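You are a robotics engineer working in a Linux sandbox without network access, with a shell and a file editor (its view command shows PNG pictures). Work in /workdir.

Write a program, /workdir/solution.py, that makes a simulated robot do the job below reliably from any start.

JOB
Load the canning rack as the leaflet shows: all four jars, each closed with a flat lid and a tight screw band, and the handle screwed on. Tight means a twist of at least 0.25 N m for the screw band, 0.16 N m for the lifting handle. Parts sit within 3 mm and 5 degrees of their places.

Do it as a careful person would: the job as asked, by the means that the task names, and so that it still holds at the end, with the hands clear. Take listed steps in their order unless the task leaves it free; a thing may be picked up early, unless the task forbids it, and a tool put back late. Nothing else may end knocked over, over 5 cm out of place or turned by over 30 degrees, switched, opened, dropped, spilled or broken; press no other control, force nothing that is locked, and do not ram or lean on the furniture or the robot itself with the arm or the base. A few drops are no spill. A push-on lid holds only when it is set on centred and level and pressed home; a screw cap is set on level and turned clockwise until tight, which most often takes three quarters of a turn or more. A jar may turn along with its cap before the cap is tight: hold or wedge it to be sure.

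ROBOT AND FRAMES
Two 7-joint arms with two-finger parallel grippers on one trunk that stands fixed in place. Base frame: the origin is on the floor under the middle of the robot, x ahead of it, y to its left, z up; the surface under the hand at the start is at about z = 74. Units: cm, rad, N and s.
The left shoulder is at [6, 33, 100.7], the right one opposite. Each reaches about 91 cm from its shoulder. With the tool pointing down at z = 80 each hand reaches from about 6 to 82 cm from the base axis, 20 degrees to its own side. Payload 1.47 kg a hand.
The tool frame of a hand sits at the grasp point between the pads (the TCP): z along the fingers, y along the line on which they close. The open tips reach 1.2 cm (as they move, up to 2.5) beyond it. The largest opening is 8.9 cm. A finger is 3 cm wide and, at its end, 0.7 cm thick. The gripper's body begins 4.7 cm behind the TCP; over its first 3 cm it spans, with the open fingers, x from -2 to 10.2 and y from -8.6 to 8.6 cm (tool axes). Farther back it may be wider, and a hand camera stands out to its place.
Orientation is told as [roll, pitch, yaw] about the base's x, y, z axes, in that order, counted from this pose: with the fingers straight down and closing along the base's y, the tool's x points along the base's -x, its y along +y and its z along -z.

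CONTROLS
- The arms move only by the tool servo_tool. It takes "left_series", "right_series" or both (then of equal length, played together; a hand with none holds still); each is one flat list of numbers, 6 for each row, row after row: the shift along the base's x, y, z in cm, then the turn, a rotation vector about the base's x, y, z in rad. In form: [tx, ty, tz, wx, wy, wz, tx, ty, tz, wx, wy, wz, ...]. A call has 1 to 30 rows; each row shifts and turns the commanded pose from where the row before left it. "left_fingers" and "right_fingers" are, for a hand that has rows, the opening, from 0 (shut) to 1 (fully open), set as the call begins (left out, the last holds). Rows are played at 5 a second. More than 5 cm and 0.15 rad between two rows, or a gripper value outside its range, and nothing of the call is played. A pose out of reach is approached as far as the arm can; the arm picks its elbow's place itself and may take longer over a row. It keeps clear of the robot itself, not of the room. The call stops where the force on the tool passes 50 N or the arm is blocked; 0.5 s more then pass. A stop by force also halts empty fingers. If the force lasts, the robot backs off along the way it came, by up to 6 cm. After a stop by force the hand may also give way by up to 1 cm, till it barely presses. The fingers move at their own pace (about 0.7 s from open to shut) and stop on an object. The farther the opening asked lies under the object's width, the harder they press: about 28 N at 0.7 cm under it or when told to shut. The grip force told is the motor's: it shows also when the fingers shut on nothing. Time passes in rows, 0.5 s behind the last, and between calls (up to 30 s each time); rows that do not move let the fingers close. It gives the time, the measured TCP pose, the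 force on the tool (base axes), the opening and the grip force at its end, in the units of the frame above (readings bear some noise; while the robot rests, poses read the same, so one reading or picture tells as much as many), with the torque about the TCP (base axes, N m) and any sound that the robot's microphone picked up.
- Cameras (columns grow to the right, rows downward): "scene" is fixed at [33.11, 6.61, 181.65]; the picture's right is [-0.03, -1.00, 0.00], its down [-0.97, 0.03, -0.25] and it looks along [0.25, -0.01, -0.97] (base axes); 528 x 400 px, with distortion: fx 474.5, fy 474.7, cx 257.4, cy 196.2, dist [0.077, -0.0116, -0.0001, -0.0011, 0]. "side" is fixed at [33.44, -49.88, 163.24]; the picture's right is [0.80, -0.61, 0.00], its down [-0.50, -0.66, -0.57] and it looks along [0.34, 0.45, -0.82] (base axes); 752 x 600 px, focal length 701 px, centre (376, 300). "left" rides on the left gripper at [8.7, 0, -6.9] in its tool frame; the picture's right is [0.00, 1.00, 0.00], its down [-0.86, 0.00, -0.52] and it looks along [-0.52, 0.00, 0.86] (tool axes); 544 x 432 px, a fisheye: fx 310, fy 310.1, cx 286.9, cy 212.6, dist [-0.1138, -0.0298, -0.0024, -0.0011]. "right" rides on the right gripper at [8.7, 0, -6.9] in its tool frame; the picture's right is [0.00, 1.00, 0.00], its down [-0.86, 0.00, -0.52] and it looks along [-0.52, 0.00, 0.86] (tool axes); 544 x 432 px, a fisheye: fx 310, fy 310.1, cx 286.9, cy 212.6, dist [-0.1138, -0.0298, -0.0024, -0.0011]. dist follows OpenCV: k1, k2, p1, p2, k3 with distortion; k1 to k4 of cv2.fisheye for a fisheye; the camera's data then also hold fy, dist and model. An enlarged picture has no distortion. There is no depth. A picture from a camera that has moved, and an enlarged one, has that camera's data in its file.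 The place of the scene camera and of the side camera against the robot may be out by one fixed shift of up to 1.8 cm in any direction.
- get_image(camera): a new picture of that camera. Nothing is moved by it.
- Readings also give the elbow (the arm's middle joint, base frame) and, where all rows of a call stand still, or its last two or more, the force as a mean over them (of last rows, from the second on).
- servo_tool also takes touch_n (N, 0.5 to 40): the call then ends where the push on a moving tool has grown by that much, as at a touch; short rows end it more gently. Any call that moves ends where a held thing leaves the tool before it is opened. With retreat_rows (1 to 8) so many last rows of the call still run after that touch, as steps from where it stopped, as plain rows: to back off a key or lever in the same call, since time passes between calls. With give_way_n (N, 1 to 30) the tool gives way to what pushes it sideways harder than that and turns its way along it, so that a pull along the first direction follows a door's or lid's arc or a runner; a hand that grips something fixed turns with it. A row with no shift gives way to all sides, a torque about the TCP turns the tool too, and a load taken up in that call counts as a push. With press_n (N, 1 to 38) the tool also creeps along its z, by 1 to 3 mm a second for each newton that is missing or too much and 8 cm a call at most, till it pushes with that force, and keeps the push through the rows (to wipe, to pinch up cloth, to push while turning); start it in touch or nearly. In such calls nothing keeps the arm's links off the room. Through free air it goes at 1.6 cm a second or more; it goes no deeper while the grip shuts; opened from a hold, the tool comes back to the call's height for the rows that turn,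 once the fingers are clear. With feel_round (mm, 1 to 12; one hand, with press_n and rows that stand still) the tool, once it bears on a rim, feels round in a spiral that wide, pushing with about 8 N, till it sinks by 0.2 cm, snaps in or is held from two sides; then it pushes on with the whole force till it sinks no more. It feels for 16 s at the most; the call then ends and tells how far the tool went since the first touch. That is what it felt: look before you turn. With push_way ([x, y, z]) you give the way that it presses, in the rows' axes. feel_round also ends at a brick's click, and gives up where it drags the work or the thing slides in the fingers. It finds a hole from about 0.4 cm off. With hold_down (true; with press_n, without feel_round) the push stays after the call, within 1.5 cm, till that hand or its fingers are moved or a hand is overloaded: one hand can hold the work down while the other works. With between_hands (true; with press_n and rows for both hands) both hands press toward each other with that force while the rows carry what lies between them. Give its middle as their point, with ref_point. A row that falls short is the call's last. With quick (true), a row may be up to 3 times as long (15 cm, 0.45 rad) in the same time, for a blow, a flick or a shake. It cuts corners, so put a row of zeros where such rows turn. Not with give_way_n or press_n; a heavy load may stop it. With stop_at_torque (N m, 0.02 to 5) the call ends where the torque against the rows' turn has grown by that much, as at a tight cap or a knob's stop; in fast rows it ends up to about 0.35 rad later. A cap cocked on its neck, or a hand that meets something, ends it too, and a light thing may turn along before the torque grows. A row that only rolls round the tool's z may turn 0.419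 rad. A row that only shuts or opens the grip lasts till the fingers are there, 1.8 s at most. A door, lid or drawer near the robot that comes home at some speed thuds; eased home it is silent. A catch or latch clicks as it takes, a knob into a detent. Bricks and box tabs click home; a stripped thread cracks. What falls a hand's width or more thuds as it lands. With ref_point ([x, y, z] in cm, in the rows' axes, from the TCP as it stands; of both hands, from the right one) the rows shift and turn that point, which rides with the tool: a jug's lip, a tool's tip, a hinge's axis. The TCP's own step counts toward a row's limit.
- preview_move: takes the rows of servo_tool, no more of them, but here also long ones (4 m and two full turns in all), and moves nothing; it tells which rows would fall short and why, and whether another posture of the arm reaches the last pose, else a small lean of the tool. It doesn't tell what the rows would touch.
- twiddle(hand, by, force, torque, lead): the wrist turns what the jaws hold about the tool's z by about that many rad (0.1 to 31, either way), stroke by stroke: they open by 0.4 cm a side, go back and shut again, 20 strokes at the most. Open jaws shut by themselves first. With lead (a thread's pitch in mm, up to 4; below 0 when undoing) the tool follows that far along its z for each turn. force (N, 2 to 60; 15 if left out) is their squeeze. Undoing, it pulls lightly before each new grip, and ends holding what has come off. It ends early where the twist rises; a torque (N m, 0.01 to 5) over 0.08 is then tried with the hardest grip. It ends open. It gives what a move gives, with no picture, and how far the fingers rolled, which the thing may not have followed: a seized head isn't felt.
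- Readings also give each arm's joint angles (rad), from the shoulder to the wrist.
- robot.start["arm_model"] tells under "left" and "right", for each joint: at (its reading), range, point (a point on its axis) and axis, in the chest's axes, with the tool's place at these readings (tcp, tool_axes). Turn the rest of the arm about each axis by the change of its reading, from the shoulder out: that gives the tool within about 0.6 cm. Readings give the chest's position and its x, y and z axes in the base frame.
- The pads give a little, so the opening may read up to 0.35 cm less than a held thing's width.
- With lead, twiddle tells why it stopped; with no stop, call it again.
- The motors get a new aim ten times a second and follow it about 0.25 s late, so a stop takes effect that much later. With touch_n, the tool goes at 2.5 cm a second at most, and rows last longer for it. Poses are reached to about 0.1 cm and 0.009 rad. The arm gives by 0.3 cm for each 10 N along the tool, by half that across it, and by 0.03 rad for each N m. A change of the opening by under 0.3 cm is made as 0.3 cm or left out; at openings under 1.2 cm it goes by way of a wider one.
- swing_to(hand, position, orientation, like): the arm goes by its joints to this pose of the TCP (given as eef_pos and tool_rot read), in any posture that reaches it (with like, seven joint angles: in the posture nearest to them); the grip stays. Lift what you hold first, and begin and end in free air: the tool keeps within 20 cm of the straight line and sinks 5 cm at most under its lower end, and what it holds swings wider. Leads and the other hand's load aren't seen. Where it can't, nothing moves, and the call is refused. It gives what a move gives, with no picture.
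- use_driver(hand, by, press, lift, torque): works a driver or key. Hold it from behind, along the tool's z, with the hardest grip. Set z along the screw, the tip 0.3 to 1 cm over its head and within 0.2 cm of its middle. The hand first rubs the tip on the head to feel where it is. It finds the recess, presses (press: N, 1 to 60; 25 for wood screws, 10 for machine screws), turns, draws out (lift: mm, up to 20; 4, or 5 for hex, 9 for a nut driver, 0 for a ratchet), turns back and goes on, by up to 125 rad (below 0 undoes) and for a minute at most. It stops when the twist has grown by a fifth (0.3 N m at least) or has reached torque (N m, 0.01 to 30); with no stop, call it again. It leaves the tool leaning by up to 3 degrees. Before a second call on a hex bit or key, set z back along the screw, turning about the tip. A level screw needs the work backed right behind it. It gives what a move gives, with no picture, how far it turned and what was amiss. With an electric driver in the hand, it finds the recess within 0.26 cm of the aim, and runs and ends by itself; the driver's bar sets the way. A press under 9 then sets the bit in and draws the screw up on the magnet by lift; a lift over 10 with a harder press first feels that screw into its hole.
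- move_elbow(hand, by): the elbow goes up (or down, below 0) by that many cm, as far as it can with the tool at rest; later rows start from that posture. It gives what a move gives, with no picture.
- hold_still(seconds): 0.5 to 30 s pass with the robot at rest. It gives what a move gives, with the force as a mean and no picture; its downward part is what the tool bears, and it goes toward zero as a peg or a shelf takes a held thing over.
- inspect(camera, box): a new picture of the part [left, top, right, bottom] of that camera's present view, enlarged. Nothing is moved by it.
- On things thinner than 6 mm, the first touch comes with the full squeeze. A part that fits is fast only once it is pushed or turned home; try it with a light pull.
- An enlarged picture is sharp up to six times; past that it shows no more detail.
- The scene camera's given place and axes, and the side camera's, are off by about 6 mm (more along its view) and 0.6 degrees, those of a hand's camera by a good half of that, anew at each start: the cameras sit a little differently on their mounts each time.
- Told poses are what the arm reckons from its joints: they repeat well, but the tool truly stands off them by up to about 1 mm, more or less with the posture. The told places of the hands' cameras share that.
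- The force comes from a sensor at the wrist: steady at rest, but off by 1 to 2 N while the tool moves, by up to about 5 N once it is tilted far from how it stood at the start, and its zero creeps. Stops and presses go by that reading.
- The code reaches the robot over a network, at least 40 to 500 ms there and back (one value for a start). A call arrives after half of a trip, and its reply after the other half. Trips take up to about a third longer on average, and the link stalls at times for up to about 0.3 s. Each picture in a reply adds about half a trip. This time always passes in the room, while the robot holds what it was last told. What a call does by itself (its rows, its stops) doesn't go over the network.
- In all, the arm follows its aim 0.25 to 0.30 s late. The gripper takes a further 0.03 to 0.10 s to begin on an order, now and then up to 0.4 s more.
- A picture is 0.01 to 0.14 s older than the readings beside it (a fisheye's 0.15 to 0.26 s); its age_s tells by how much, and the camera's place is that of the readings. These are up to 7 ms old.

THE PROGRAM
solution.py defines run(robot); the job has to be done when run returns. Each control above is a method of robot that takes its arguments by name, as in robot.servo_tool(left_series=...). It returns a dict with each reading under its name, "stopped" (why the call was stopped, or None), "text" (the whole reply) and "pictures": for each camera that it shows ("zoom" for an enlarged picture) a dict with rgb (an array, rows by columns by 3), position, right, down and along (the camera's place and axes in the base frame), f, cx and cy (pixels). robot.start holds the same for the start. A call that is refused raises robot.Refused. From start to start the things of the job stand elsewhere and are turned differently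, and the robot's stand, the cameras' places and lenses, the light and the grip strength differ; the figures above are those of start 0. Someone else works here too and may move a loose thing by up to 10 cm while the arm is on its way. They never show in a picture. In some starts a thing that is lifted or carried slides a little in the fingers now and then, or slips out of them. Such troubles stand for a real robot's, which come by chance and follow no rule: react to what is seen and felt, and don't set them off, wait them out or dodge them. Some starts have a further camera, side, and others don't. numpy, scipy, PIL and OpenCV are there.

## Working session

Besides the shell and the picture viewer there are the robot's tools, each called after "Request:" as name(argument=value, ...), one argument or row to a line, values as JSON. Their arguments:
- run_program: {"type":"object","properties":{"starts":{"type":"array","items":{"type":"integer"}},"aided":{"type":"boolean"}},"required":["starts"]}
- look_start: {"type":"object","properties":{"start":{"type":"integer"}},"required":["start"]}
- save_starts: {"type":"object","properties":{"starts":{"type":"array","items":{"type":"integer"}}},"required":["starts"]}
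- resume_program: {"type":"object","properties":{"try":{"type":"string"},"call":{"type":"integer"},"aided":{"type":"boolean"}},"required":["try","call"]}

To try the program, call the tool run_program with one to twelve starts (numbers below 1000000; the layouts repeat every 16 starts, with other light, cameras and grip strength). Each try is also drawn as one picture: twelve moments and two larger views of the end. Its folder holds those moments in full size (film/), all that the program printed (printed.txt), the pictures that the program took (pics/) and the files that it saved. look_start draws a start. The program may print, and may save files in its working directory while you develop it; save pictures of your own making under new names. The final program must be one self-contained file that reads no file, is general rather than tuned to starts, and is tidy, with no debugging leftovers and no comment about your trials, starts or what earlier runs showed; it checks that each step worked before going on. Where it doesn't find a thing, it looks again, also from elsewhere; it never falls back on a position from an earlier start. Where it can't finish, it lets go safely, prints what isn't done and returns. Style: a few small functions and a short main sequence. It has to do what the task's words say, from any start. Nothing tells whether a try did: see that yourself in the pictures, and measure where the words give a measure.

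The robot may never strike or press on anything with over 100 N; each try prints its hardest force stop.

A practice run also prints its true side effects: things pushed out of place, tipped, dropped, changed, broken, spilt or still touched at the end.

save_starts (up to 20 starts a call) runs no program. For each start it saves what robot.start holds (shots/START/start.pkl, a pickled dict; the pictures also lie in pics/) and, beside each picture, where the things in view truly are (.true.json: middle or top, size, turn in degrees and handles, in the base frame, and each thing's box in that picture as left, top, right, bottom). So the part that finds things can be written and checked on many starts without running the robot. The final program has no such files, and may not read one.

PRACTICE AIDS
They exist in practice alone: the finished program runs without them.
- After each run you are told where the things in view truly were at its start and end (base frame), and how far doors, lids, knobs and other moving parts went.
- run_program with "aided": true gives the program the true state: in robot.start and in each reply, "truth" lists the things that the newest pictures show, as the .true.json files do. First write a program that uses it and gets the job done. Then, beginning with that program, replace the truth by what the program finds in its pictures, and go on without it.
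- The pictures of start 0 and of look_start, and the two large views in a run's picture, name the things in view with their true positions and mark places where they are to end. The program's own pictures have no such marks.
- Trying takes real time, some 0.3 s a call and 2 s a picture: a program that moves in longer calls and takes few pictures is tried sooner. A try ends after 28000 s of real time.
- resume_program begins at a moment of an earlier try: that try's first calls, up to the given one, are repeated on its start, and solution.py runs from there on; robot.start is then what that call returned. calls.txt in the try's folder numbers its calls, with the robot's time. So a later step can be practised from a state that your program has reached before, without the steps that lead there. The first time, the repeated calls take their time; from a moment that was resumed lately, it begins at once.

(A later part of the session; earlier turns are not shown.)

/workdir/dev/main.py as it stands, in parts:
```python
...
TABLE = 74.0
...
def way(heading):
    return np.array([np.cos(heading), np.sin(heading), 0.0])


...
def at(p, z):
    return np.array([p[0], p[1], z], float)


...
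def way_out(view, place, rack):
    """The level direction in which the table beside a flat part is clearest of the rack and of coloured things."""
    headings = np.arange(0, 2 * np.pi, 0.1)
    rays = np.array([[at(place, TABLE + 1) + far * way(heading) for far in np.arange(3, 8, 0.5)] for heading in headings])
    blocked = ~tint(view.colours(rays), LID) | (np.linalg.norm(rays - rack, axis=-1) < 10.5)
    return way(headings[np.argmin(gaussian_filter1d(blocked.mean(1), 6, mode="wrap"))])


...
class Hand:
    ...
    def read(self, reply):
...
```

```bash
cd /workdir && sed -n 330,760p dev/main.py
```

```text
    middles = z.mean() + pitch * (nodes - steps.mean())
    pixels = [(f(middles) - grid[0, 0, k]) / 0.12 for k, f in enumerate((np.real, np.imag))]
    score = map_coordinates(roundness(view.colours(grid[::2, ::2]), 8.15 * abs(pitch) / 0.12), pixels, order=1)
    score -= 0.05 * (abs(abs(steps - nodes[:, None]) - 4) > 3.4).sum(-1)
    score += trust * (abs(middles - complex(*guess[:2])) < 0.5)
    second, node = np.argsort(score)[-2:]
    if score[node] < score[second] + 0.08:
        return None
    return np.array([middles[node].real, middles[node].imag, PLATE]), np.angle(pitch), steps - nodes[node], holes[good]


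def camera_mount(pictures, guess):
    """Work out how a hand's camera sits on its mount from views of the rack's holes; None if they don't agree."""
    grids = [hole_grid(View(picture), guess) for picture in pictures]
    if any(grid is None or apart(grid[0], grids[0][0]) > 2.5 for grid in grids):
        return None
    middle, yaw = grids[0][:2]
    # unknowns: the rack's place and turn, the mount, and the arm's own small error in each picture
    spread = np.r_[9, 9, 1, 0.25, 0.25, 0.4, [0.004] * 3, ([0.05] * 3 + [0.0015] * 3) * len(pictures)]

    def misfit(scaled):
        errors, x = [scaled], scaled * spread
        for picture, (_, own_yaw, steps, holes), sag in zip(pictures, grids, x[9:].reshape(-1, 6)):
            z = PITCH * steps * np.exp(1j * (yaw + x[2] + np.pi / 2 * np.round((own_yaw - yaw) * 2 / np.pi)))
            model = middle + np.c_[x[0] + z.real, x[1] + z.imag, 0 * z.real]
            pixels = View(picture, x[3:9] + sag).project(model) - View(picture).project(holes)
            errors.append(np.arcsinh(pixels.ravel() / 0.3))
        return np.concatenate(errors)
    return (least_squares(misfit, 0 * spread).x * spread)[3:9]


# ---------------------------------------------------------------- one arm

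class Hand:
    def __init__(self, robot, name):
        self.robot, self.name = robot, name
        self.side = 1 if name == "left" else -1
        self.shoulder = np.add(robot.start["chest position"], robot.start["arm_model"][name]["point"][1])
        self.mount = np.zeros(6)
        self.span = 64.2                   # from the shoulder to the wrist of the stretched arm
        self.parked = False
        self.read(robot.start)

    def read(self, reply):
        def reading(key):
            return np.array(reply[f"{self.name}_{key}"])
        self.p, self.R = reading("eef_pos"), Rot.from_euler("xyz", reading("tool_rot")).as_matrix() @ HOME
        self.gap, self.gripping = float(reading("finger_gap")), reading("grip_force") > 1.5
        self.force, self.torque = reading("ft_force"), reading("wrist_torque")
        self.roll, self.stopped = self.side * reading("joint angles")[6], reply["stopped"]
        self.flipped = abs(reading("joint angles")[4]) > 1.6    # a wrist that has turned over shortens the reach

    def point(self, hold):
        """Base coordinates of a point given in the tool frame."""
        return self.p + self.R @ hold

    def outward(self, p):
        return bearing(np.subtract(p[:2], self.shoulder[:2]))

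    def reaches(self, p, R):
        """True if the wrist stays short of the stretched arm's length."""
        arm = p - 24.7 * R[:, 2] - self.shoulder
        along = arm @ R[:, 2]
        return np.hypot(along, np.linalg.norm(arm - along * R[:, 2]) - 7.6) < self.span

    def lean_for(self, part, *bases):
        """The least lean at which the hand can grip the part at all these places, or None."""
        for lean in (LEAN, 0.55, 0.65, 0.8):
            poses = [grasp_pose(part, base, self.outward(base), lean) for base in bases]
            if all(self.reaches(p + rise * UP, R) for p, R in poses for rise in (0, 4)):
                return lean
        return None

    def swivel(self, part, base):
        """How far to either side of outward the hand can turn with the part there in its fingers."""
        for half in 1.4, 1.2, 1.0, 0.8, 0.6:
            if all(self.reaches(*grasp_pose(part, base + UP, self.outward(base) + end)) for end in (half, -half)):
                return half
        return 0.45

    def tipping(self, part, base, tilt, wish):
        """Ways to tip a part toward the wished side: the merit, this hand, its heading and the hinge along that."""
        for offset in np.linspace(-1, 1, 21):
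            heading = self.outward(base) + offset
            p, R = grasp_pose(part, base + UP, heading)
            for hinge in way(heading), -way(heading):
                toward = np.cross(hinge, UP)
                able = all(self.reaches(p + 6 * tip * toward, turn(hinge, tip) @ turn(UP, end) @ R)
                           for tip in (0, tilt + 0.05) for end in (0.3, -0.45))
                yield 9 * able + tilt * toward @ wish - 0.03 * (abs(offset) + self.parked), self, heading, hinge

    def play(self, rows, gap=None, **how):
        """Run rows; True if nothing stopped them."""
        if gap is not None:
            how[self.name + "_fingers"] = min(float(gap) / 8.9, 1.0)
        for first in range(0, len(rows), 30):
            how[self.name + "_series"] = np.ravel(rows[first:first + 30]).astype(float).tolist()
            self.read(self.robot.servo_tool(**how))
            if self.stopped:
                break
        return not self.stopped

    def move(self, *poses, step=4.0, **how):
        """Go through the poses, and on from the nearest one if the arm falls behind; True if it arrived."""
        for _ in range(3):
            if not self.play(rows_through([(self.p, self.R), *poses], step), **how):
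                return False
            distances = [np.linalg.norm(p - self.p) for p, _ in poses]
            if distances[-1] < 0.6:
                return True
            poses = poses[np.argmin(distances):]
        if self.reaches(*poses[-1]) and not self.flipped:
            self.span -= 1
        return False

    def swing(self, p, R):
        """Go to a pose in a posture whose wrist is not wound up."""
        roll = (bearing(R[:, 0]) - self.outward(p) + np.pi) % (2 * np.pi) - np.pi
        like = np.array([-self.side * self.outward(p), 0.1, 0.0, 1.9, 0.0, 1.0, self.side * roll])
        self.read(self.robot.swing_to(hand=self.name, position=p.tolist(), like=like.tolist(),
                                      orientation=Rot.from_matrix(R @ HOME).as_euler("xyz").tolist()))

    def lower(self, depth):
        """Go down gently, till a touch."""
        self.play([[0, 0, -0.2, 0, 0, 0]] * int(np.ceil(max(depth, 0.2) / 0.2)), touch_n=3)

    def press(self, rows, force, **how):
        return self.play(rows, press_n=force, push_way=[0, 0, -1], **how)

    def close_on(self, above, p, R, shut, short=0.0):
        """Come down to a pose, or to a touch at most that far short of it, and shut the fingers; True if it did."""
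        self.move((at(p, above), R))
        down = self.move((p, R), step=0.5, touch_n=8) or self.p[2] < p[2] + short and self.play([[0, 0, 0.1, 0, 0, 0]])
        return down and apart(self.p, p) < 1 and self.play([STILL], gap=shut)

    def slide(self, place, direction, heading):
        """Draw a flat part off what it leans on, under the shut fingertips; returns its new place."""
        R = attitude(heading, LEAN)
        self.move((at(place, PEGS + 4) - R @ [-1.2, 0, 2.5], R), gap=0.0)
        self.lower(6.0)
        self.press([STILL] * 2 + [np.r_[0.4 * direction, 0, 0, 0]] * 10, 3, give_way_n=8)
        self.let_go(0.0)
        return at(place + 4 * direction, TABLE)

    def holds(self, width, slack=0.4):
        return self.gripping and width - 0.4 < self.gap < width + slack

    def let_go(self, width):
        self.play([STILL] * 3 + [[0, 0, 1.5, 0, 0, 0]] * 2, gap=max(width + 1.3, self.gap + 0.8 * self.gripping))

    def look(self):
        return View(self.robot.get_image(camera=self.name)["pictures"][self.name], self.mount)


# ---------------------------------------------------------------- the job

class Job:
    def __init__(self, robot):
        self.robot = robot
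        self.hands = Hand(robot, "left"), Hand(robot, "right")
        self.floor = TABLE + 13.5          # height at which an empty hand clears everything
        self.rack, self.yaw, self.clutter = None, 0.0, None
        self.misses = 0                    # failed grips in a row
        self.loose = {part: [] for part in LOOKS}
        self.fitted = {part: [] for part in LOOKS}

    # ---- getting about

    def nearest_hand(self, p):
        return min(self.hands, key=lambda hand: apart(hand.shoulder, p))

    def place_of(self, part, cup):
        offset = 0 if part is HANDLE else 6.63 * way(self.yaw + np.pi / 4 + cup * np.pi / 2)
        return at(self.rack + offset, part.rest)

    def jars(self):
        return self.loose[JAR] + [self.place_of(JAR, cup) for cup in self.fitted[JAR]]

    def in_the_open(self, p):
        within = p[0] > 24 and abs(p[1]) < 60 and apart(p, self.nearest_hand(p).shoulder) < 93
        return within and apart(p, self.rack) > 11.5

    def park(self, hand):
        if hand.parked:
            return
        if hand.p[2] < TABLE + 22:
            back = hand.p - 6 * way(hand.outward(hand.p)) * (apart(hand.p, hand.shoulder) > 50)
            hand.move((at(hand.p, max(hand.p[2], self.floor)), hand.R), (at(back, TABLE + 25), hand.R))
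        hand.swing(np.array([42.0, 48.0 * hand.side, TABLE + 32]), attitude(0.3 * hand.side, LEAN))
        hand.parked = True

    def make_room(self, hand):
        self.park(self.hands[hand is self.hands[0]])
        hand.parked = False

    def travel(self, hand, p, R, gap):
        """Take the empty hand to a pose, over everything on the table."""
        if hand.flipped:
            self.park(hand)
        self.make_room(hand)
        hand.move((at(hand.p, max(hand.p[2], self.floor)), hand.R), (p, R), gap=gap)
        if hand.stopped:
            raise Trouble(f"the {hand.name} hand's way was blocked")

    def look_down(self, hand, point, gap, heading=None, lean=LEAN, rise=0.0):
        """A view from straight above the point."""
        R = attitude(hand.outward(point) if heading is None else heading, lean)
        self.travel(hand, at(point - R @ CAMERA, self.floor + rise), R, gap)
        return hand.look()

    # ---- finding things

    def outlooks(self):
        """Ever new views of the table: from the fixed cameras, then from the hands, and all that once more."""
        for _ in range(2):
            for camera in [name for name in ("scene", "side") if name in self.robot.start["pictures"]]:
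                for hand in self.hands:
                    self.park(hand)
                view = View(self.robot.get_image(camera=camera)["pictures"][camera])
                rack = rack_outline(view)
                if rack is not None and self.rack is not None and apart(rack, self.rack) < 4:
                    view.position += self.rack - rack
                if camera == "scene":
                    self.clutter = cKDTree(clutter(view))
                yield view
            for point in [62, -20], [62, 20], [56, 44], [56, -44], [42, -10]:
                yield self.look_down(self.nearest_hand(point), at(point, TABLE), 8.9, 0.0, 0.55, 17)

    def calibrate(self, hand):
        """Learn how the hand's camera sits from three views of the rack; True if that worked."""
        out = hand.outward(self.rack)
        point = self.rack - max(apart(self.rack, hand.shoulder) - 68, 3) * way(out)
        pictures = [self.look_down(hand, point + 4 * offset * way(out + np.pi / 2), 8.9, out + offset, rise=1).picture
                    for offset in (-0.9, 0.0, 0.9)]
        mount = camera_mount(pictures, self.rack)
        if mount is not None:
            hand.mount = mount
        return mount is not None and self.find_rack(View(pictures[1], mount))

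    def survey(self):
        """Find the rack, set up both hands' cameras on it and find the loose parts."""
        for view in self.outlooks():
            self.rack = rack_outline(view)
            if self.rack is not None and all(self.calibrate(hand) for hand in self.hands):
                break
        else:
            raise Trouble("the rack was not found")
        for part in JAR, LID, BAND:
            self.loose[part] = self.search(part, self.outlooks())

    def upright(self, view, part, centre, half):
        """Rough places of the parts of one kind that the view shows standing in the open."""
        places = spots(view, part, at(centre, PEGS if part is LID else TABLE), half, LOOKS[part].least, 0.15)
        return [p for p in places if self.in_the_open(p)]

    def fallen(self, view, part, centre, half):
        """Middle and heading of the handles that lie, or of the jars that stand neither in the open nor in a cup."""
        if part is JAR:
            known = self.upright(view, JAR, centre, half) + self.jars()
            return [jar for jar in lying_jars(view, centre, half) if all(apart(jar[0], p) > 3.5 for p in known)]
        return [rod for rod in lying_handles(view, centre, half) if self.in_the_open(rod[0])] if part is HANDLE else []

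    def search(self, part, views):
        """Rough places of further loose parts of one kind, from the first of the views that shows any."""
        for view in views:
            places = [p for p, _ in self.fallen(view, part, MIDDLE, 62)] + self.upright(view, part, MIDDLE, 60)
            places = [p for p in places if all(apart(p, known) > 3 for known in self.loose[part])]
            if places:
                return places[:4]
        raise Trouble(f"no {part.name} was found")

    def find_rack(self, view, trust=0.0):
        grid = hole_grid(view, self.rack, trust)
        if grid is not None:
            self.rack = grid[0]
            self.yaw += (grid[1] - self.yaw + np.pi / 4) % (np.pi / 2) - np.pi / 4
        return grid is not None

    def find(self, view, part, guess):
        """The exact place of a part that is on the rack at the guess, or on the table near it; or None."""
        if self.in_the_open(guess):
            others = [p for p in self.loose[part] if apart(p, guess) > 0]
            places = [p for p in spots(view, part, guess, 12, LOOKS[part].least)
                      if self.in_the_open(p) and all(apart(p, other) > 2.5 for other in others)]
            places = [at(p, lid_level(view, p)) if part is LID else p for p in places]
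        else:
            places = [p for p in spots(view, part, guess, 3, 0.42) if apart(p, guess) < 2.5]
        if not places:
            return None
        return fit_circles(view, LOOKS[part].top, min(places, key=lambda p: apart(p, guess)))[0]

    def find_on_rack(self, hand, part, cup, heading=None, lean=LEAN):
        """Look at a part's place on the rack, from higher up if need be; returns where the part is, or None."""
        for rise in 0, 5:
            view = self.look_down(hand, self.place_of(part, cup), part.wide, heading, lean, rise)
            if self.find_rack(view) or rise:
                seen = self.find(view, part, self.place_of(part, cup))
                if seen is not None:
                    return seen
        return None

    def free_spot(self, start, giver, taker, reach=74, berth=20):
        """A clear place on the table, within the reach of both hands and by the berth away from the rack's middle."""
        grid = np.mgrid[36:77:2.0, -44:45:2.0].reshape(2, -1).T

        def distance(p):
            return np.linalg.norm(grid - p[:2], axis=1)
        crowding = [7 - self.clutter.query(grid)[0], berth - distance(self.rack)]
        crowding += [10 - distance(p) for things in self.loose.values() for p in things]
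        strain = [np.max(crowding, axis=0), distance(taker.shoulder) - reach,
                  distance(giver.shoulder) - reach, 52 - distance(giver.shoulder)]
        return at(grid[np.argmin(distance(start) + 30 * np.maximum(strain, 0).sum(axis=0))], TABLE)

    # ---- picking and placing upright parts

    def heading_for(self, hand, part, base, lean):
        """The heading near outward that keeps the fingers off the neighbours."""
        others = [(p, kind.width / 2) for kind, things in self.loose.items() for p in things
                  if p is not base and p[2] + kind.height > base[2] + part.bite]

        def merit(offset):
            p, R = grasp_pose(part, base, hand.outward(base) + offset, lean)
            fingers = [p + side * R[:, 1] * (part.wide / 2 + 0.6) for side in (1, -1)]
            room = min([apart(finger, q) - radius for finger in fingers for q, radius in others] + [3.0])
            return room - 0.3 * abs(offset) - 9 * (not hand.reaches(p + 2 * UP, R))
        return hand.outward(base) + max(np.arange(-0.75, 0.8, 0.25), key=merit)

    def grip(self, hand, part, base, heading, lean=LEAN):
        """Close on an upright part that was just looked at; True if it is held."""
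        p, R = grasp_pose(part, base, heading, lean)
        if hand.close_on(base[2] + part.height + 3.6, p, R, part.shut) and hand.holds(part.width):
            return True
        hand.let_go(part.width)
        return False

    def pick(self, hand, part, base, lean):
        """Take a loose part, or correct its place in the list; returns its underside in the tool frame, or None."""
        heading = self.heading_for(hand, part, base, lean)
        view = self.look_down(hand, base, part.wide, heading, lean)
        seen = self.find(view, part, base)
        self.loose[part] = [p for p in self.loose[part] if p is not base]
        if seen is None:
            return None
        if apart(seen, base) < 2.5:
            if self.grip(hand, part, seen, heading, lean):
                self.misses = 0
                return hand.R.T @ (seen - hand.p) * [1, 0, 1]
            self.misses += 1
            if self.misses % 2 == 0 and part not in LYING and self.in_the_open(seen):
                seen = hand.slide(seen, way_out(view, seen, self.rack), heading)
        self.loose[part].append(seen)
        return None

    def carry(self, hand, part, hold, goal, R):
        """Bring the held part's underside to the goal, as low as the jars on the way allow."""
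        start = hand.point(hold)
        clear = len(self.jars()) + (part is JAR) == 4 and all(line_distance(p, start, goal) > 7.5 for p in self.jars())
        z = max(TABLE + 3.7 if clear else JAR_TOP + 1.6, goal[2], start[2] + 1)
        lift = hand.p + (z - start[2]) * UP
        arrived = hand.move((lift, hand.R), (at(goal, z) - R @ hold, R), (goal - R @ hold, R), step=3.0)
        return arrived and hand.holds(part.width)

    def set_down(self, hand, part, hold, lean, taker):
        """Put the held part on a free place from which the taker can fetch it."""
        spot = self.free_spot(hand.p, hand, taker, reach=60 if hand.flipped else 74)
        self.carry(hand, part, hold, spot + 1.5 * UP, attitude(hand.outward(spot), lean))
        if hand.holds(part.width):
            hand.lower(hand.point(hold)[2] - TABLE + 0.7)
        self.loose[part].append(at(hand.point(hold), TABLE))
        hand.let_go(part.width)

    def seat(self, hand, part, cup, hold, lean):
        """Line the held part up with its place by sight and lower it; True if it went home."""
        heading, under = hand.outward(self.place_of(part, cup)), {LID: JAR, BAND: LID}.get(part)
        R, aside = attitude(heading, lean), -5.8 * way(heading) * bool(under)
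        for _ in range(4):
            expected = self.place_of(part, cup)
            if not self.carry(hand, part, hold, at(expected, part.over) + aside, R):
                break
            view = hand.look()
            self.find_rack(view, 0.2)
            goal = self.find(view, under, self.place_of(under, cup)) if under else self.place_of(part, cup)
            if goal is None or apart(goal, expected) > 2:
                continue
            hold[:] = hand.R.T @ (held_place(view, part, hand.point(hold)) - hand.p)
            if not hand.move((at(goal, part.over) - R @ hold, R), step=2.0):
                break
            hand.lower(part.over - part.rest + 0.5)
            if hand.point(hold)[2] > part.rest + part.proud and part is not LID:
                hand.press([STILL] * 5, 6, feel_round=3)
            if hand.point(hold)[2] < part.rest + part.proud:
                return True
        return False

    def centre_lid(self, cup):
        """Pinch a lid that lies askew on its jar, from two sides in turn, till it is on the middle."""
        hand = self.nearest_hand(self.place_of(LID, cup))
        for side in (1, -1) * 3:
            base = self.place_of(LID, cup)
            heading = hand.outward(base) + side * min(hand.swivel(LID, base), 0.8)
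            self.travel(hand, at(base, self.floor), attitude(heading, LEAN), 8.0)
            if self.grip(hand, LID, base, heading):
                hand.let_go(LID.width)
            seen = self.find_on_rack(hand, LID, cup)
            if seen is None or apart(seen, self.place_of(LID, cup)) < 0.3:
                return seen
        raise Trouble("a flat lid lies askew on its jar")

    def place(self, hand, part, cup, hold, lean):
        """Put the held part on the rack and look at it there; True if it sits as it should."""
        if not self.seat(hand, part, cup, hold, lean) and hand.holds(part.width):
            self.set_down(hand, part, hold, lean, hand)
            self.find_rack(self.look_down(hand, self.place_of(part, cup), part.wide, lean=lean))
            return False
        hand.let_go(part.width)
        seen = self.find_on_rack(hand, part, cup, lean=lean)
        if part is LID and seen is not None and apart(seen, self.place_of(part, cup)) > 0.3:
            seen = self.centre_lid(cup)
        if seen is not None and apart(seen, self.place_of(part, cup)) < 0.5:
            return True
        if seen is not None and part is not JAR:
            self.loose[part].append(seen)
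        return False

    def install(self, part, cup):
        """Fetch one part, by way of the other hand if need be, and put it in its place."""
        views = self.outlooks()
        for _ in range(14):
            if len(self.jars()) < 4 or not self.loose[part]:
                self.loose[part] += [self.stand(part, views)] if part in LYING else self.search(part, views)
            goal = self.place_of(part, cup)
```

```bash
cd /workdir && sed -n 760,943p dev/main.py; echo ------; cat dev/wrap.py; echo -----; cat dev/x7.py; echo ----; cat dev/inject.py
```

```text
            goal = self.place_of(part, cup)
            base = min(self.loose[part], key=lambda p: apart(p, goal))
            able = [hand for hand in self.hands if hand.lean_for(part, base, goal)]
            hand = min(able, key=lambda h: max(apart(h.shoulder, base), apart(h.shoulder, goal)),
                       default=self.nearest_hand(base))
            lean = hand.lean_for(part, base, goal if able else base) or 0.95
            hold = self.pick(hand, part, base, lean)
            if hold is not None and not able:
                self.set_down(hand, part, hold, lean, self.nearest_hand(goal))
            elif hold is not None and self.place(hand, part, cup, hold, lean):
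                self.fitted[part].append(cup)
                return
        raise Trouble(f"a {part.name} could not be put in its place")

    # ---- the lying handle, and jars that have fallen

    def stand(self, part, views):
        """Find a further part and work on it till it stands in the open; returns where it stands."""
        places = []
        for _ in range(14):
            places = places or self.search(part, views)
            place = at(places.pop(0), TABLE)
            view = self.look_down(self.nearest_hand(place), place, 8.9, rise=4)
            standing = self.find(view, part, place) if self.in_the_open(place) else None
            if standing is not None and apart(standing, place) < 1:
                return standing
            fallen = self.fallen(view, part, place, 18)
            if fallen:
                places = [self.lift(part, *fallen[0])]
            elif standing is not None:
                places.insert(0, standing)
        raise Trouble(f"a {part.name} could not be stood up")

    def lift(self, part, middle, heading):
        """Stand a lying part up, or first lay it in a better place; returns its new place."""
        hand, lying, from_rack = self.nearest_hand(middle), LYING[part], apart(middle, self.rack)
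        middle = at(middle, TABLE + lying.axis + 2.1 * (from_rack < 11))
        grips = list(lying_grips(part, middle, heading, hand.outward(middle), (-1.5, 2.5, -2.5, 0.5)[self.misses % 4]))
        able = [hand.reaches(p, R) and hand.reaches(p + 10 * UP, R) for p, R, _ in grips]
        able[0] &= apart(middle + 10 * way(heading), self.rack) > 16 and from_rack > 16 and not self.misses
        if not any(able):
            raise Trouble(f"a {part.name} lies out of reach")
        p, R, width = grips[able.index(True)]
        self.make_room(hand)
        hand.swing(at(p - 3 * way(hand.outward(p)), TABLE + 22), R)
        hand.move((at(p, TABLE + 16), R), gap=width + 2.2)
        held = hand.close_on(p[2] + 6, p, R, 0.0, short=1.1) and hand.holds(width, slack=1.4)
        self.misses = 0 if held else self.misses + 1
        if held:
            if not (able[0] and hand.holds(width) and hand.p[2] < p[2] + 0.4):
                self.lay_across(hand, part, heading)
            elif (spot := self.stand_up(hand, part, middle + lying.foot * way(heading))) is not None:
                return spot
        place = hand.p
        hand.let_go(width + 0.7)
        self.park(hand)
        return place

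    def lay_across(self, hand, part, heading):
        """Lay the held part on a free place nearby, across the line to the shoulder."""
        p, R, spot = hand.p, hand.R, self.free_spot(hand.p, hand, hand, reach=57, berth=28)
        z = p[2] + (9 if part is JAR or line_distance(self.rack, p, spot) < 18 else 4)
        across = turn(UP, (hand.outward(spot) - heading) % np.pi - np.pi / 2) @ R
        if hand.move((at(p, z), R), (at(spot, z), across), (at(spot, p[2] + 1), across), step=3.0):
            hand.lower(5.0)

    def stand_up(self, hand, part, foot):
        """Turn the held part upright and leave it on a free place; returns that place, or None if it was lost."""
        spot = self.free_spot(hand.p, hand, self.nearest_hand(self.rack))
        hold, out = hand.R.T @ (foot + 0.1 * UP - hand.p), hand.outward(spot)
        ahead, upright = hand.outward(hand.p), attitude(out, np.pi / 2 - LEAN + 0.03)
        near = at(hand.shoulder + 50 * way(ahead), TABLE + 15)
        hand.move((hand.p + 9 * UP, hand.R), (near, hand.R), (near, attitude(ahead + hand.roll / 2, -LEAN)),
                  (near, attitude(ahead, -LEAN)), *[(spot + z * UP - upright @ hold, upright) for z in (10, 2.5)],
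                  step=3.0)
        if not hand.holds(LYING[part].width):
            return None
        hand.lower(4.0)
        hand.play([STILL], gap=part.width + 2.6)
        back = hand.p - 7 * way(out) + 2 * UP
        hand.move((back, upright), (at(back, TABLE + 20), attitude(out, LEAN)), step=2.0)
        return spot

    # ---- screwing

    def regrip(self, hand, part, cup, heading):
        """Grip a part on its thread; returns where it is, or None if the grip failed."""
        seen = self.find_on_rack(hand, part, cup, heading)
        return seen if seen is not None and self.grip(hand, part, at(seen, part.rest - 0.55), heading) else None

    def run_down(self, part, cup, turns, limit):
        """Screw a part on in strokes as long as the reach allows, by that many turns or till it resists."""
        hand, misses = self.nearest_hand(self.place_of(part, cup)), 0
        while turns > 0:
            base = self.place_of(part, cup)
            half = hand.swivel(part, base) * 0.8 ** misses
            if self.regrip(hand, part, cup, hand.outward(base) + half) is None:
                misses += 1
                if misses > 4:
                    raise Trouble(f"the {part.name} could not be gripped on its thread")
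                continue
            count, start = int(np.ceil(2 * half / 0.14)), hand.roll
            free = hand.press([STILL] * 2 + [[0, 0, 0, 0, 0, -2 * half / count]] * count, 9,
                              give_way_n=2, stop_at_torque=limit)
            # the zero of the torque wanders over a long stroke, so only an early stop counts
            turns = turns - abs(hand.roll - start) / (2 * np.pi) if free or abs(hand.roll - start) > 0.8 else 0
            hand.let_go(part.width)

    def twist(self, part, cup, aim, skew):
        """Twist a part home in small steps, up to the aim; returns the highest twist felt.

        A jar would spin in its cup, so it is tipped and pushed sideways, which wedges it, and set straight afterwards.
        That push points off the rack's middle by the skew, against the twist, so the rack does not creep round.
        """
        base, (tilt, push) = self.place_of(part, cup), WEDGE if part is BAND else (0.0, 0.0)
        wish = way(bearing(base - self.rack) + skew)
        options = [option for hand in self.hands for option in hand.tipping(part, base, tilt, wish)]
        _, hand, heading, hinge = max(options, key=lambda option: option[0])
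        toward, axis = np.cross(hinge, UP), turn(hinge, tilt) @ UP
        # the sensor's zero depends on the tool's attitude
        self.travel(hand, at(base, self.floor + 2), turn(hinge, tilt) @ attitude(heading, LEAN), part.wide)
        hand.play([STILL] * 3)
        force, torque, twists = hand.force, hand.torque, [0.0]
        if (seen := self.regrip(hand, part, cup, heading + 0.25)) is None:
            return 0.0
        pivot = at(seen, PLATE + 1.0) + 2.65 * toward
        hand.press([STILL] * 3 + [np.r_[0, 0, 0, hinge * tilt / 7]] * 7, 9, ref_point=(pivot - hand.p).tolist())
        while len(twists) <= 10 and max(twists) < aim and not hand.stopped:
            shift = np.clip(0.02 * (push + (hand.force - force) @ toward), -0.05, 0.08)
            hand.press([np.r_[shift * toward, -0.035 * axis]] * 2 + [STILL] * 2, 9)
            twists.append((hand.torque - torque) @ axis)
        hand.press([np.r_[0, 0, 0, -hinge * tilt / 6]] * 6 + [STILL] * 2, 5, ref_point=(pivot - hand.p).tolist())
        hand.let_go(part.width)
        return max(twists)

    def tighten(self, part, cup, turns, tight):
        """Screw a part on till it bears more than the twist that counts as tight, and see that it sits straight."""
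        felt = 0.0
        for margin, skew in zip(np.linspace(0.07, 0.02, 12), (0.9, 0.5, 1.2) * 4):
            if felt < 0.7 * tight:
                self.run_down(part, cup, turns, tight)
            felt = self.twist(part, cup, tight + 0.11, skew)
            if felt > tight + margin:
                seen = self.find_on_rack(min(self.hands, key=lambda hand: hand.parked), part, cup)
                if seen is not None and apart(seen, self.place_of(part, cup)) < 0.5:
                    return
        raise Trouble(f"the {part.name} did not end tight and straight")

    def withdraw(self, hand):
        """Set down whatever the hand still holds and take it away."""
        if hand.gripping:
            hand.lower(hand.p[2] - TABLE - 3)
            hand.let_go(hand.gap)
        self.park(hand)


def load_rack(job):
    job.survey()
    jars = np.mean(job.loose[JAR], axis=0)
    cups = sorted(range(4), key=lambda cup: -apart(job.place_of(JAR, cup), jars))
    for part in JAR, LID:
        for cup in cups:
            job.install(part, cup)
    for cup in cups:
        job.install(BAND, cup)
        job.tighten(BAND, cup, turns=1.35, tight=0.25)
    job.floor = TABLE + 19
    job.install(HANDLE, 0)
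    job.tighten(HANDLE, 0, turns=6, tight=0.16)


def run(robot):
    job = Job(robot)
    try:
        load_rack(job)
    except (Trouble, robot.Refused) as trouble:
        counts = {part.name: (1 if part is HANDLE else 4) - len(cups) for part, cups in job.fitted.items()}
        missing = ", ".join(f"{count} x {name}" for name, count in counts.items() if count)
        print(f"Not done: {trouble}. Not yet on the rack: {missing or 'nothing'}.")
    for hand in job.hands:
        try:
            job.withdraw(hand)
        except robot.Refused as refusal:
            print(f"The {hand.name} hand could not be parked: {refusal}")
------


# ================= development wrapper
import pickle, traceback
np.set_printoptions(precision=2, suppress=True, linewidth=200)
LOG = open('trace.txt', 'w')
class Spy:
    def __init__(s, robot):
        s.r = robot; s.start = dict(robot.start); s.Refused = robot.Refused; s.n = 0; s.log = []; s.state = dict(robot.start); s.truth = None
    def __getattr__(s, name):
        def f(**k):
            r = getattr(s.r, name)(**k); s.n += 1; s.state.update(r)
            h = k.get('hand') or ('left' if 'left_series' in k else 'right')
            if name not in ('get_image', 'preview_move'):
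                g = lambda x: np.array(r[h + '_' + x])
                print('      .', s.n, name[:5], h[0], [a for a in k if a not in ('left_series', 'right_series', 'push_way', 'hand', 'position', 'like', 'orientation')], g('eef_pos'), g('tool_rot'), 'F', g('ft_force'), 'T', g('wrist_torque'), g('finger_gap'), g('grip_force'), 'q', g('joint angles'), (r['stopped'] or '')[:60], file=LOG)
            for line in r['text'].split('\n'):
                if any(x in line for x in ('reach', 'heard', 'sound', 'thud', 'click', 'crack', 'left the tool', 'blocked', 'passed', 'joint limit')):
                    print('   !!', s.n, name, line[:200], file=LOG)
            for p in r.get('pictures', {}).values():
                s.truth = r.get('truth')
                q = dict(p, truth=s.truth, n=s.n, cam=k.get('camera'), rgb=cv2.imencode('.png', p['rgb'])[1], mount=[h.mount for h in s.job.hands if h.name == k.get('camera')], rack=s.job.rack)
                s.log.append(q); print('      pic', len(s.log) - 1, s.n, k.get('camera'), file=LOG)
            return r
        return f
SPY = [None]
def short(a):
    if isinstance(a, Part): return a.name.split()[-1].upper()
    if isinstance(a, Hand): return a.name
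    if isinstance(a, (View, Job)) or hasattr(a, '__next__'): return ''
    if isinstance(a, (list, tuple)): return '[' + ' '.join(short(x) for x in a) + ']'
    if isinstance(a, float): return f'{a:.3f}'
    return str(a)
def error(name, a, r):
    T = SPY[0].truth
    if not T or r is None: return ''
    if name in ('find', 'held_place'):
        part = [x for x in a if isinstance(x, Part)][0]
        c = [np.array(t['centre']) - UP * part.height / 2 for t in T if t['name'] == part.name]
        return 'err ' + str(min((r - x for x in c), key=np.linalg.norm)) if c else 'err none'
    if name == 'find_rack':
        c = [t for t in T if t['name'] == 'canning rack']
        return 'err %s %.1f' % ((a[0].rack - c[0]['centre'])[:2], (np.degrees(a[0].yaw) - c[0]['yaw'] + 45) % 90 - 45) if c else ''
    return ''
def traced(f, name):
    def g(*a, **k):
        if name in ('install', 'tighten', 'stand', 'lift', 'set_down'): print('>>', SPY[0].n, name, *map(short, a), file=LOG)
        r = f(*a, **k); print('  =', SPY[0].n, name, *map(short, a), '->', short(r), error(name, a, r), file=LOG); LOG.flush(); return r
    return g
for name in 'calibrate search find_rack find pick seat place twist lift stand_up stand lay_across install tighten set_down grip free_spot centre_lid'.split():
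    setattr(Job, name, traced(getattr(Job, name), name))
Hand.slide = traced(Hand.slide, 'slide')
held_place = traced(held_place, 'held_place')
def session(robot, body):
    spy = SPY[0] = Spy(robot); job = spy.job = Job(spy)
    try:
        body(job); print('DONE', spy.n); print('DONE', file=LOG)
    except Exception as e:
        print('FAILED', spy.n, repr(e)[:200]); print('FAILED', traceback.format_exc(), file=LOG)
    try:
        [job.withdraw(h) for h in job.hands]; r = spy.get_image(camera='scene')
        for t in r.get('truth') or []: print('END', t, file=LOG)
    finally:
        pickle.dump(spy.log, open('log.pkl', 'wb')); LOG.close()
def run(robot): session(robot, load_rack)
-----

import random
def body(job):
    rnd = random.Random(int(abs(job.hands[0].p[0]) * 100) + 11); armed = [None]; play = Hand.play
    def cut(hand, rows, gap=None, **how):
        kind = armed[0]
        if kind and hand.gripping and len(rows) > 4 and not how and gap is None:
            k = min(rnd.choice([3, 3, 4, 4, 5, 6]), len(rows) - 2); armed[0] = None
            play(hand, rows[:k]); p = hand.p
            play(hand, [np.array(rows[k]) * f for f in (0.1, 0.2, 0.3)], gap=8.9)
            hand.stopped = 'dropped'; job.robot.hold_still(seconds=3); job.robot.get_image(camera=hand.name)
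            print('>>', SPY[0].n, 'DROP', kind.name, k, p, [(t['centre'], t['tilt']) for t in SPY[0].truth if t['name'] == kind.name and (t['tilt'] or t['centre'][2] not in (77.3, 78.2, 76.2, 81.5))], file=LOG)
            return False
        return play(hand, rows, gap, **how)
    Hand.play = cut
    job.survey()
    jars = np.mean(job.loose[JAR], axis=0)
    cups = sorted(range(4), key=lambda cup: -apart(job.place_of(JAR, cup), jars))
    for i, cup in enumerate(cups):
        armed[0] = JAR if i == 3 or (i == 0 and rnd.random() < .6) else None
        job.install(JAR, cup)
    for i, cup in enumerate(cups):
        armed[0] = LID if i in (0, 3) else None
        job.install(LID, cup)
def run(robot): session(robot, body)
----

import random
def body(job):
    rnd = random.Random(int(abs(job.hands[0].p[0]) * 100) + 7); armed = [None]; play = Hand.play; count = {JAR: 0, HANDLE: 0}
    def cut(hand, rows, gap=None, **how):
        kind = armed[0]
        if kind and hand.gripping and len(rows) > 6 and not how and gap is None:
            path = hand.p + np.cumsum(np.array(rows)[:, :3], 0)
            ks = [k for k in range(2, len(rows) - 2) if kind is HANDLE or 3 < apart(path[k - 1], job.rack) < 13]
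            if ks:
                k = rnd.choice(ks); armed[0] = None; count[kind] += 1
                play(hand, rows[:k]); print('>> DROP', kind.name, hand.p, round(apart(hand.p, job.rack), 1), file=LOG)
                play(hand, [np.array(rows[k]) * f for f in (0.1, 0.2, 0.3)], gap=8.9)
                hand.stopped = 'dropped'; job.robot.get_image(camera=hand.name)
                print('>> LIES', [(t['centre'], t['tilt']) for t in SPY[0].truth if t['name'] == kind.name and (t['tilt'] or t['centre'][2] not in (77.3, 78.2))], file=LOG)
                return False
        return play(hand, rows, gap, **how)
    Hand.play = cut
    job.survey()
    jars = np.mean(job.loose[JAR], axis=0)
    cups = sorted(range(4), key=lambda cup: -apart(job.place_of(JAR, cup), jars))
    chosen = rnd.sample(cups, 2)
    for cup in cups:
        armed[0] = JAR if cup in chosen else None
        job.install(JAR, cup)
    armed[0] = HANDLE
    job.floor = TABLE + 19
    job.install(HANDLE, 0)
def run(robot): session(robot, body)
```

```bash
cd /workdir && python3 - <<'E'
s=open('dev/main.py').read()
old="""    rays = np.array([[at(place, TABLE + 1) + far * way(heading) for far in np.arange(3, 8, 0.5)] for heading in headings])
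"""
new="""    rays = at(place, TABLE + 1) + np.array([np.outer(np.arange(3, 8, 0.5), way(heading)) for heading in headings])
"""
assert old in s
open('dev/main.py','w').write(s.replace(old,new))
E
awk 'length>120' dev/main.py; cat dev/main.py dev/wrap.py dev/x7.py > solution.py; python3 -m py_compile solution.py && echo ok; cat dev/tr.sh; ls | head -50
```

```text
ok
#!/bin/bash
# compact trace: tr.sh run from to
awk -v a=$2 -v b=$3 '{m=($1=="."||$1=="="||$1==">>"||$1=="!!")?$2:($1=="pic"?$3:-1); if(m>=a && m<=b) print}' runs/$1/trace.txt | sed -E "s/ +/ /g; s/\[ /[/g; s/ \]/]/g; s/'//g; s/ F \[[^]]*\] T \[[^]]*\]//; s/_fingers/_f/" | grep -v '^ pic' | cut -c1-190
__pycache__
dev
pics
runs
shots
solution.py
start0
v
```

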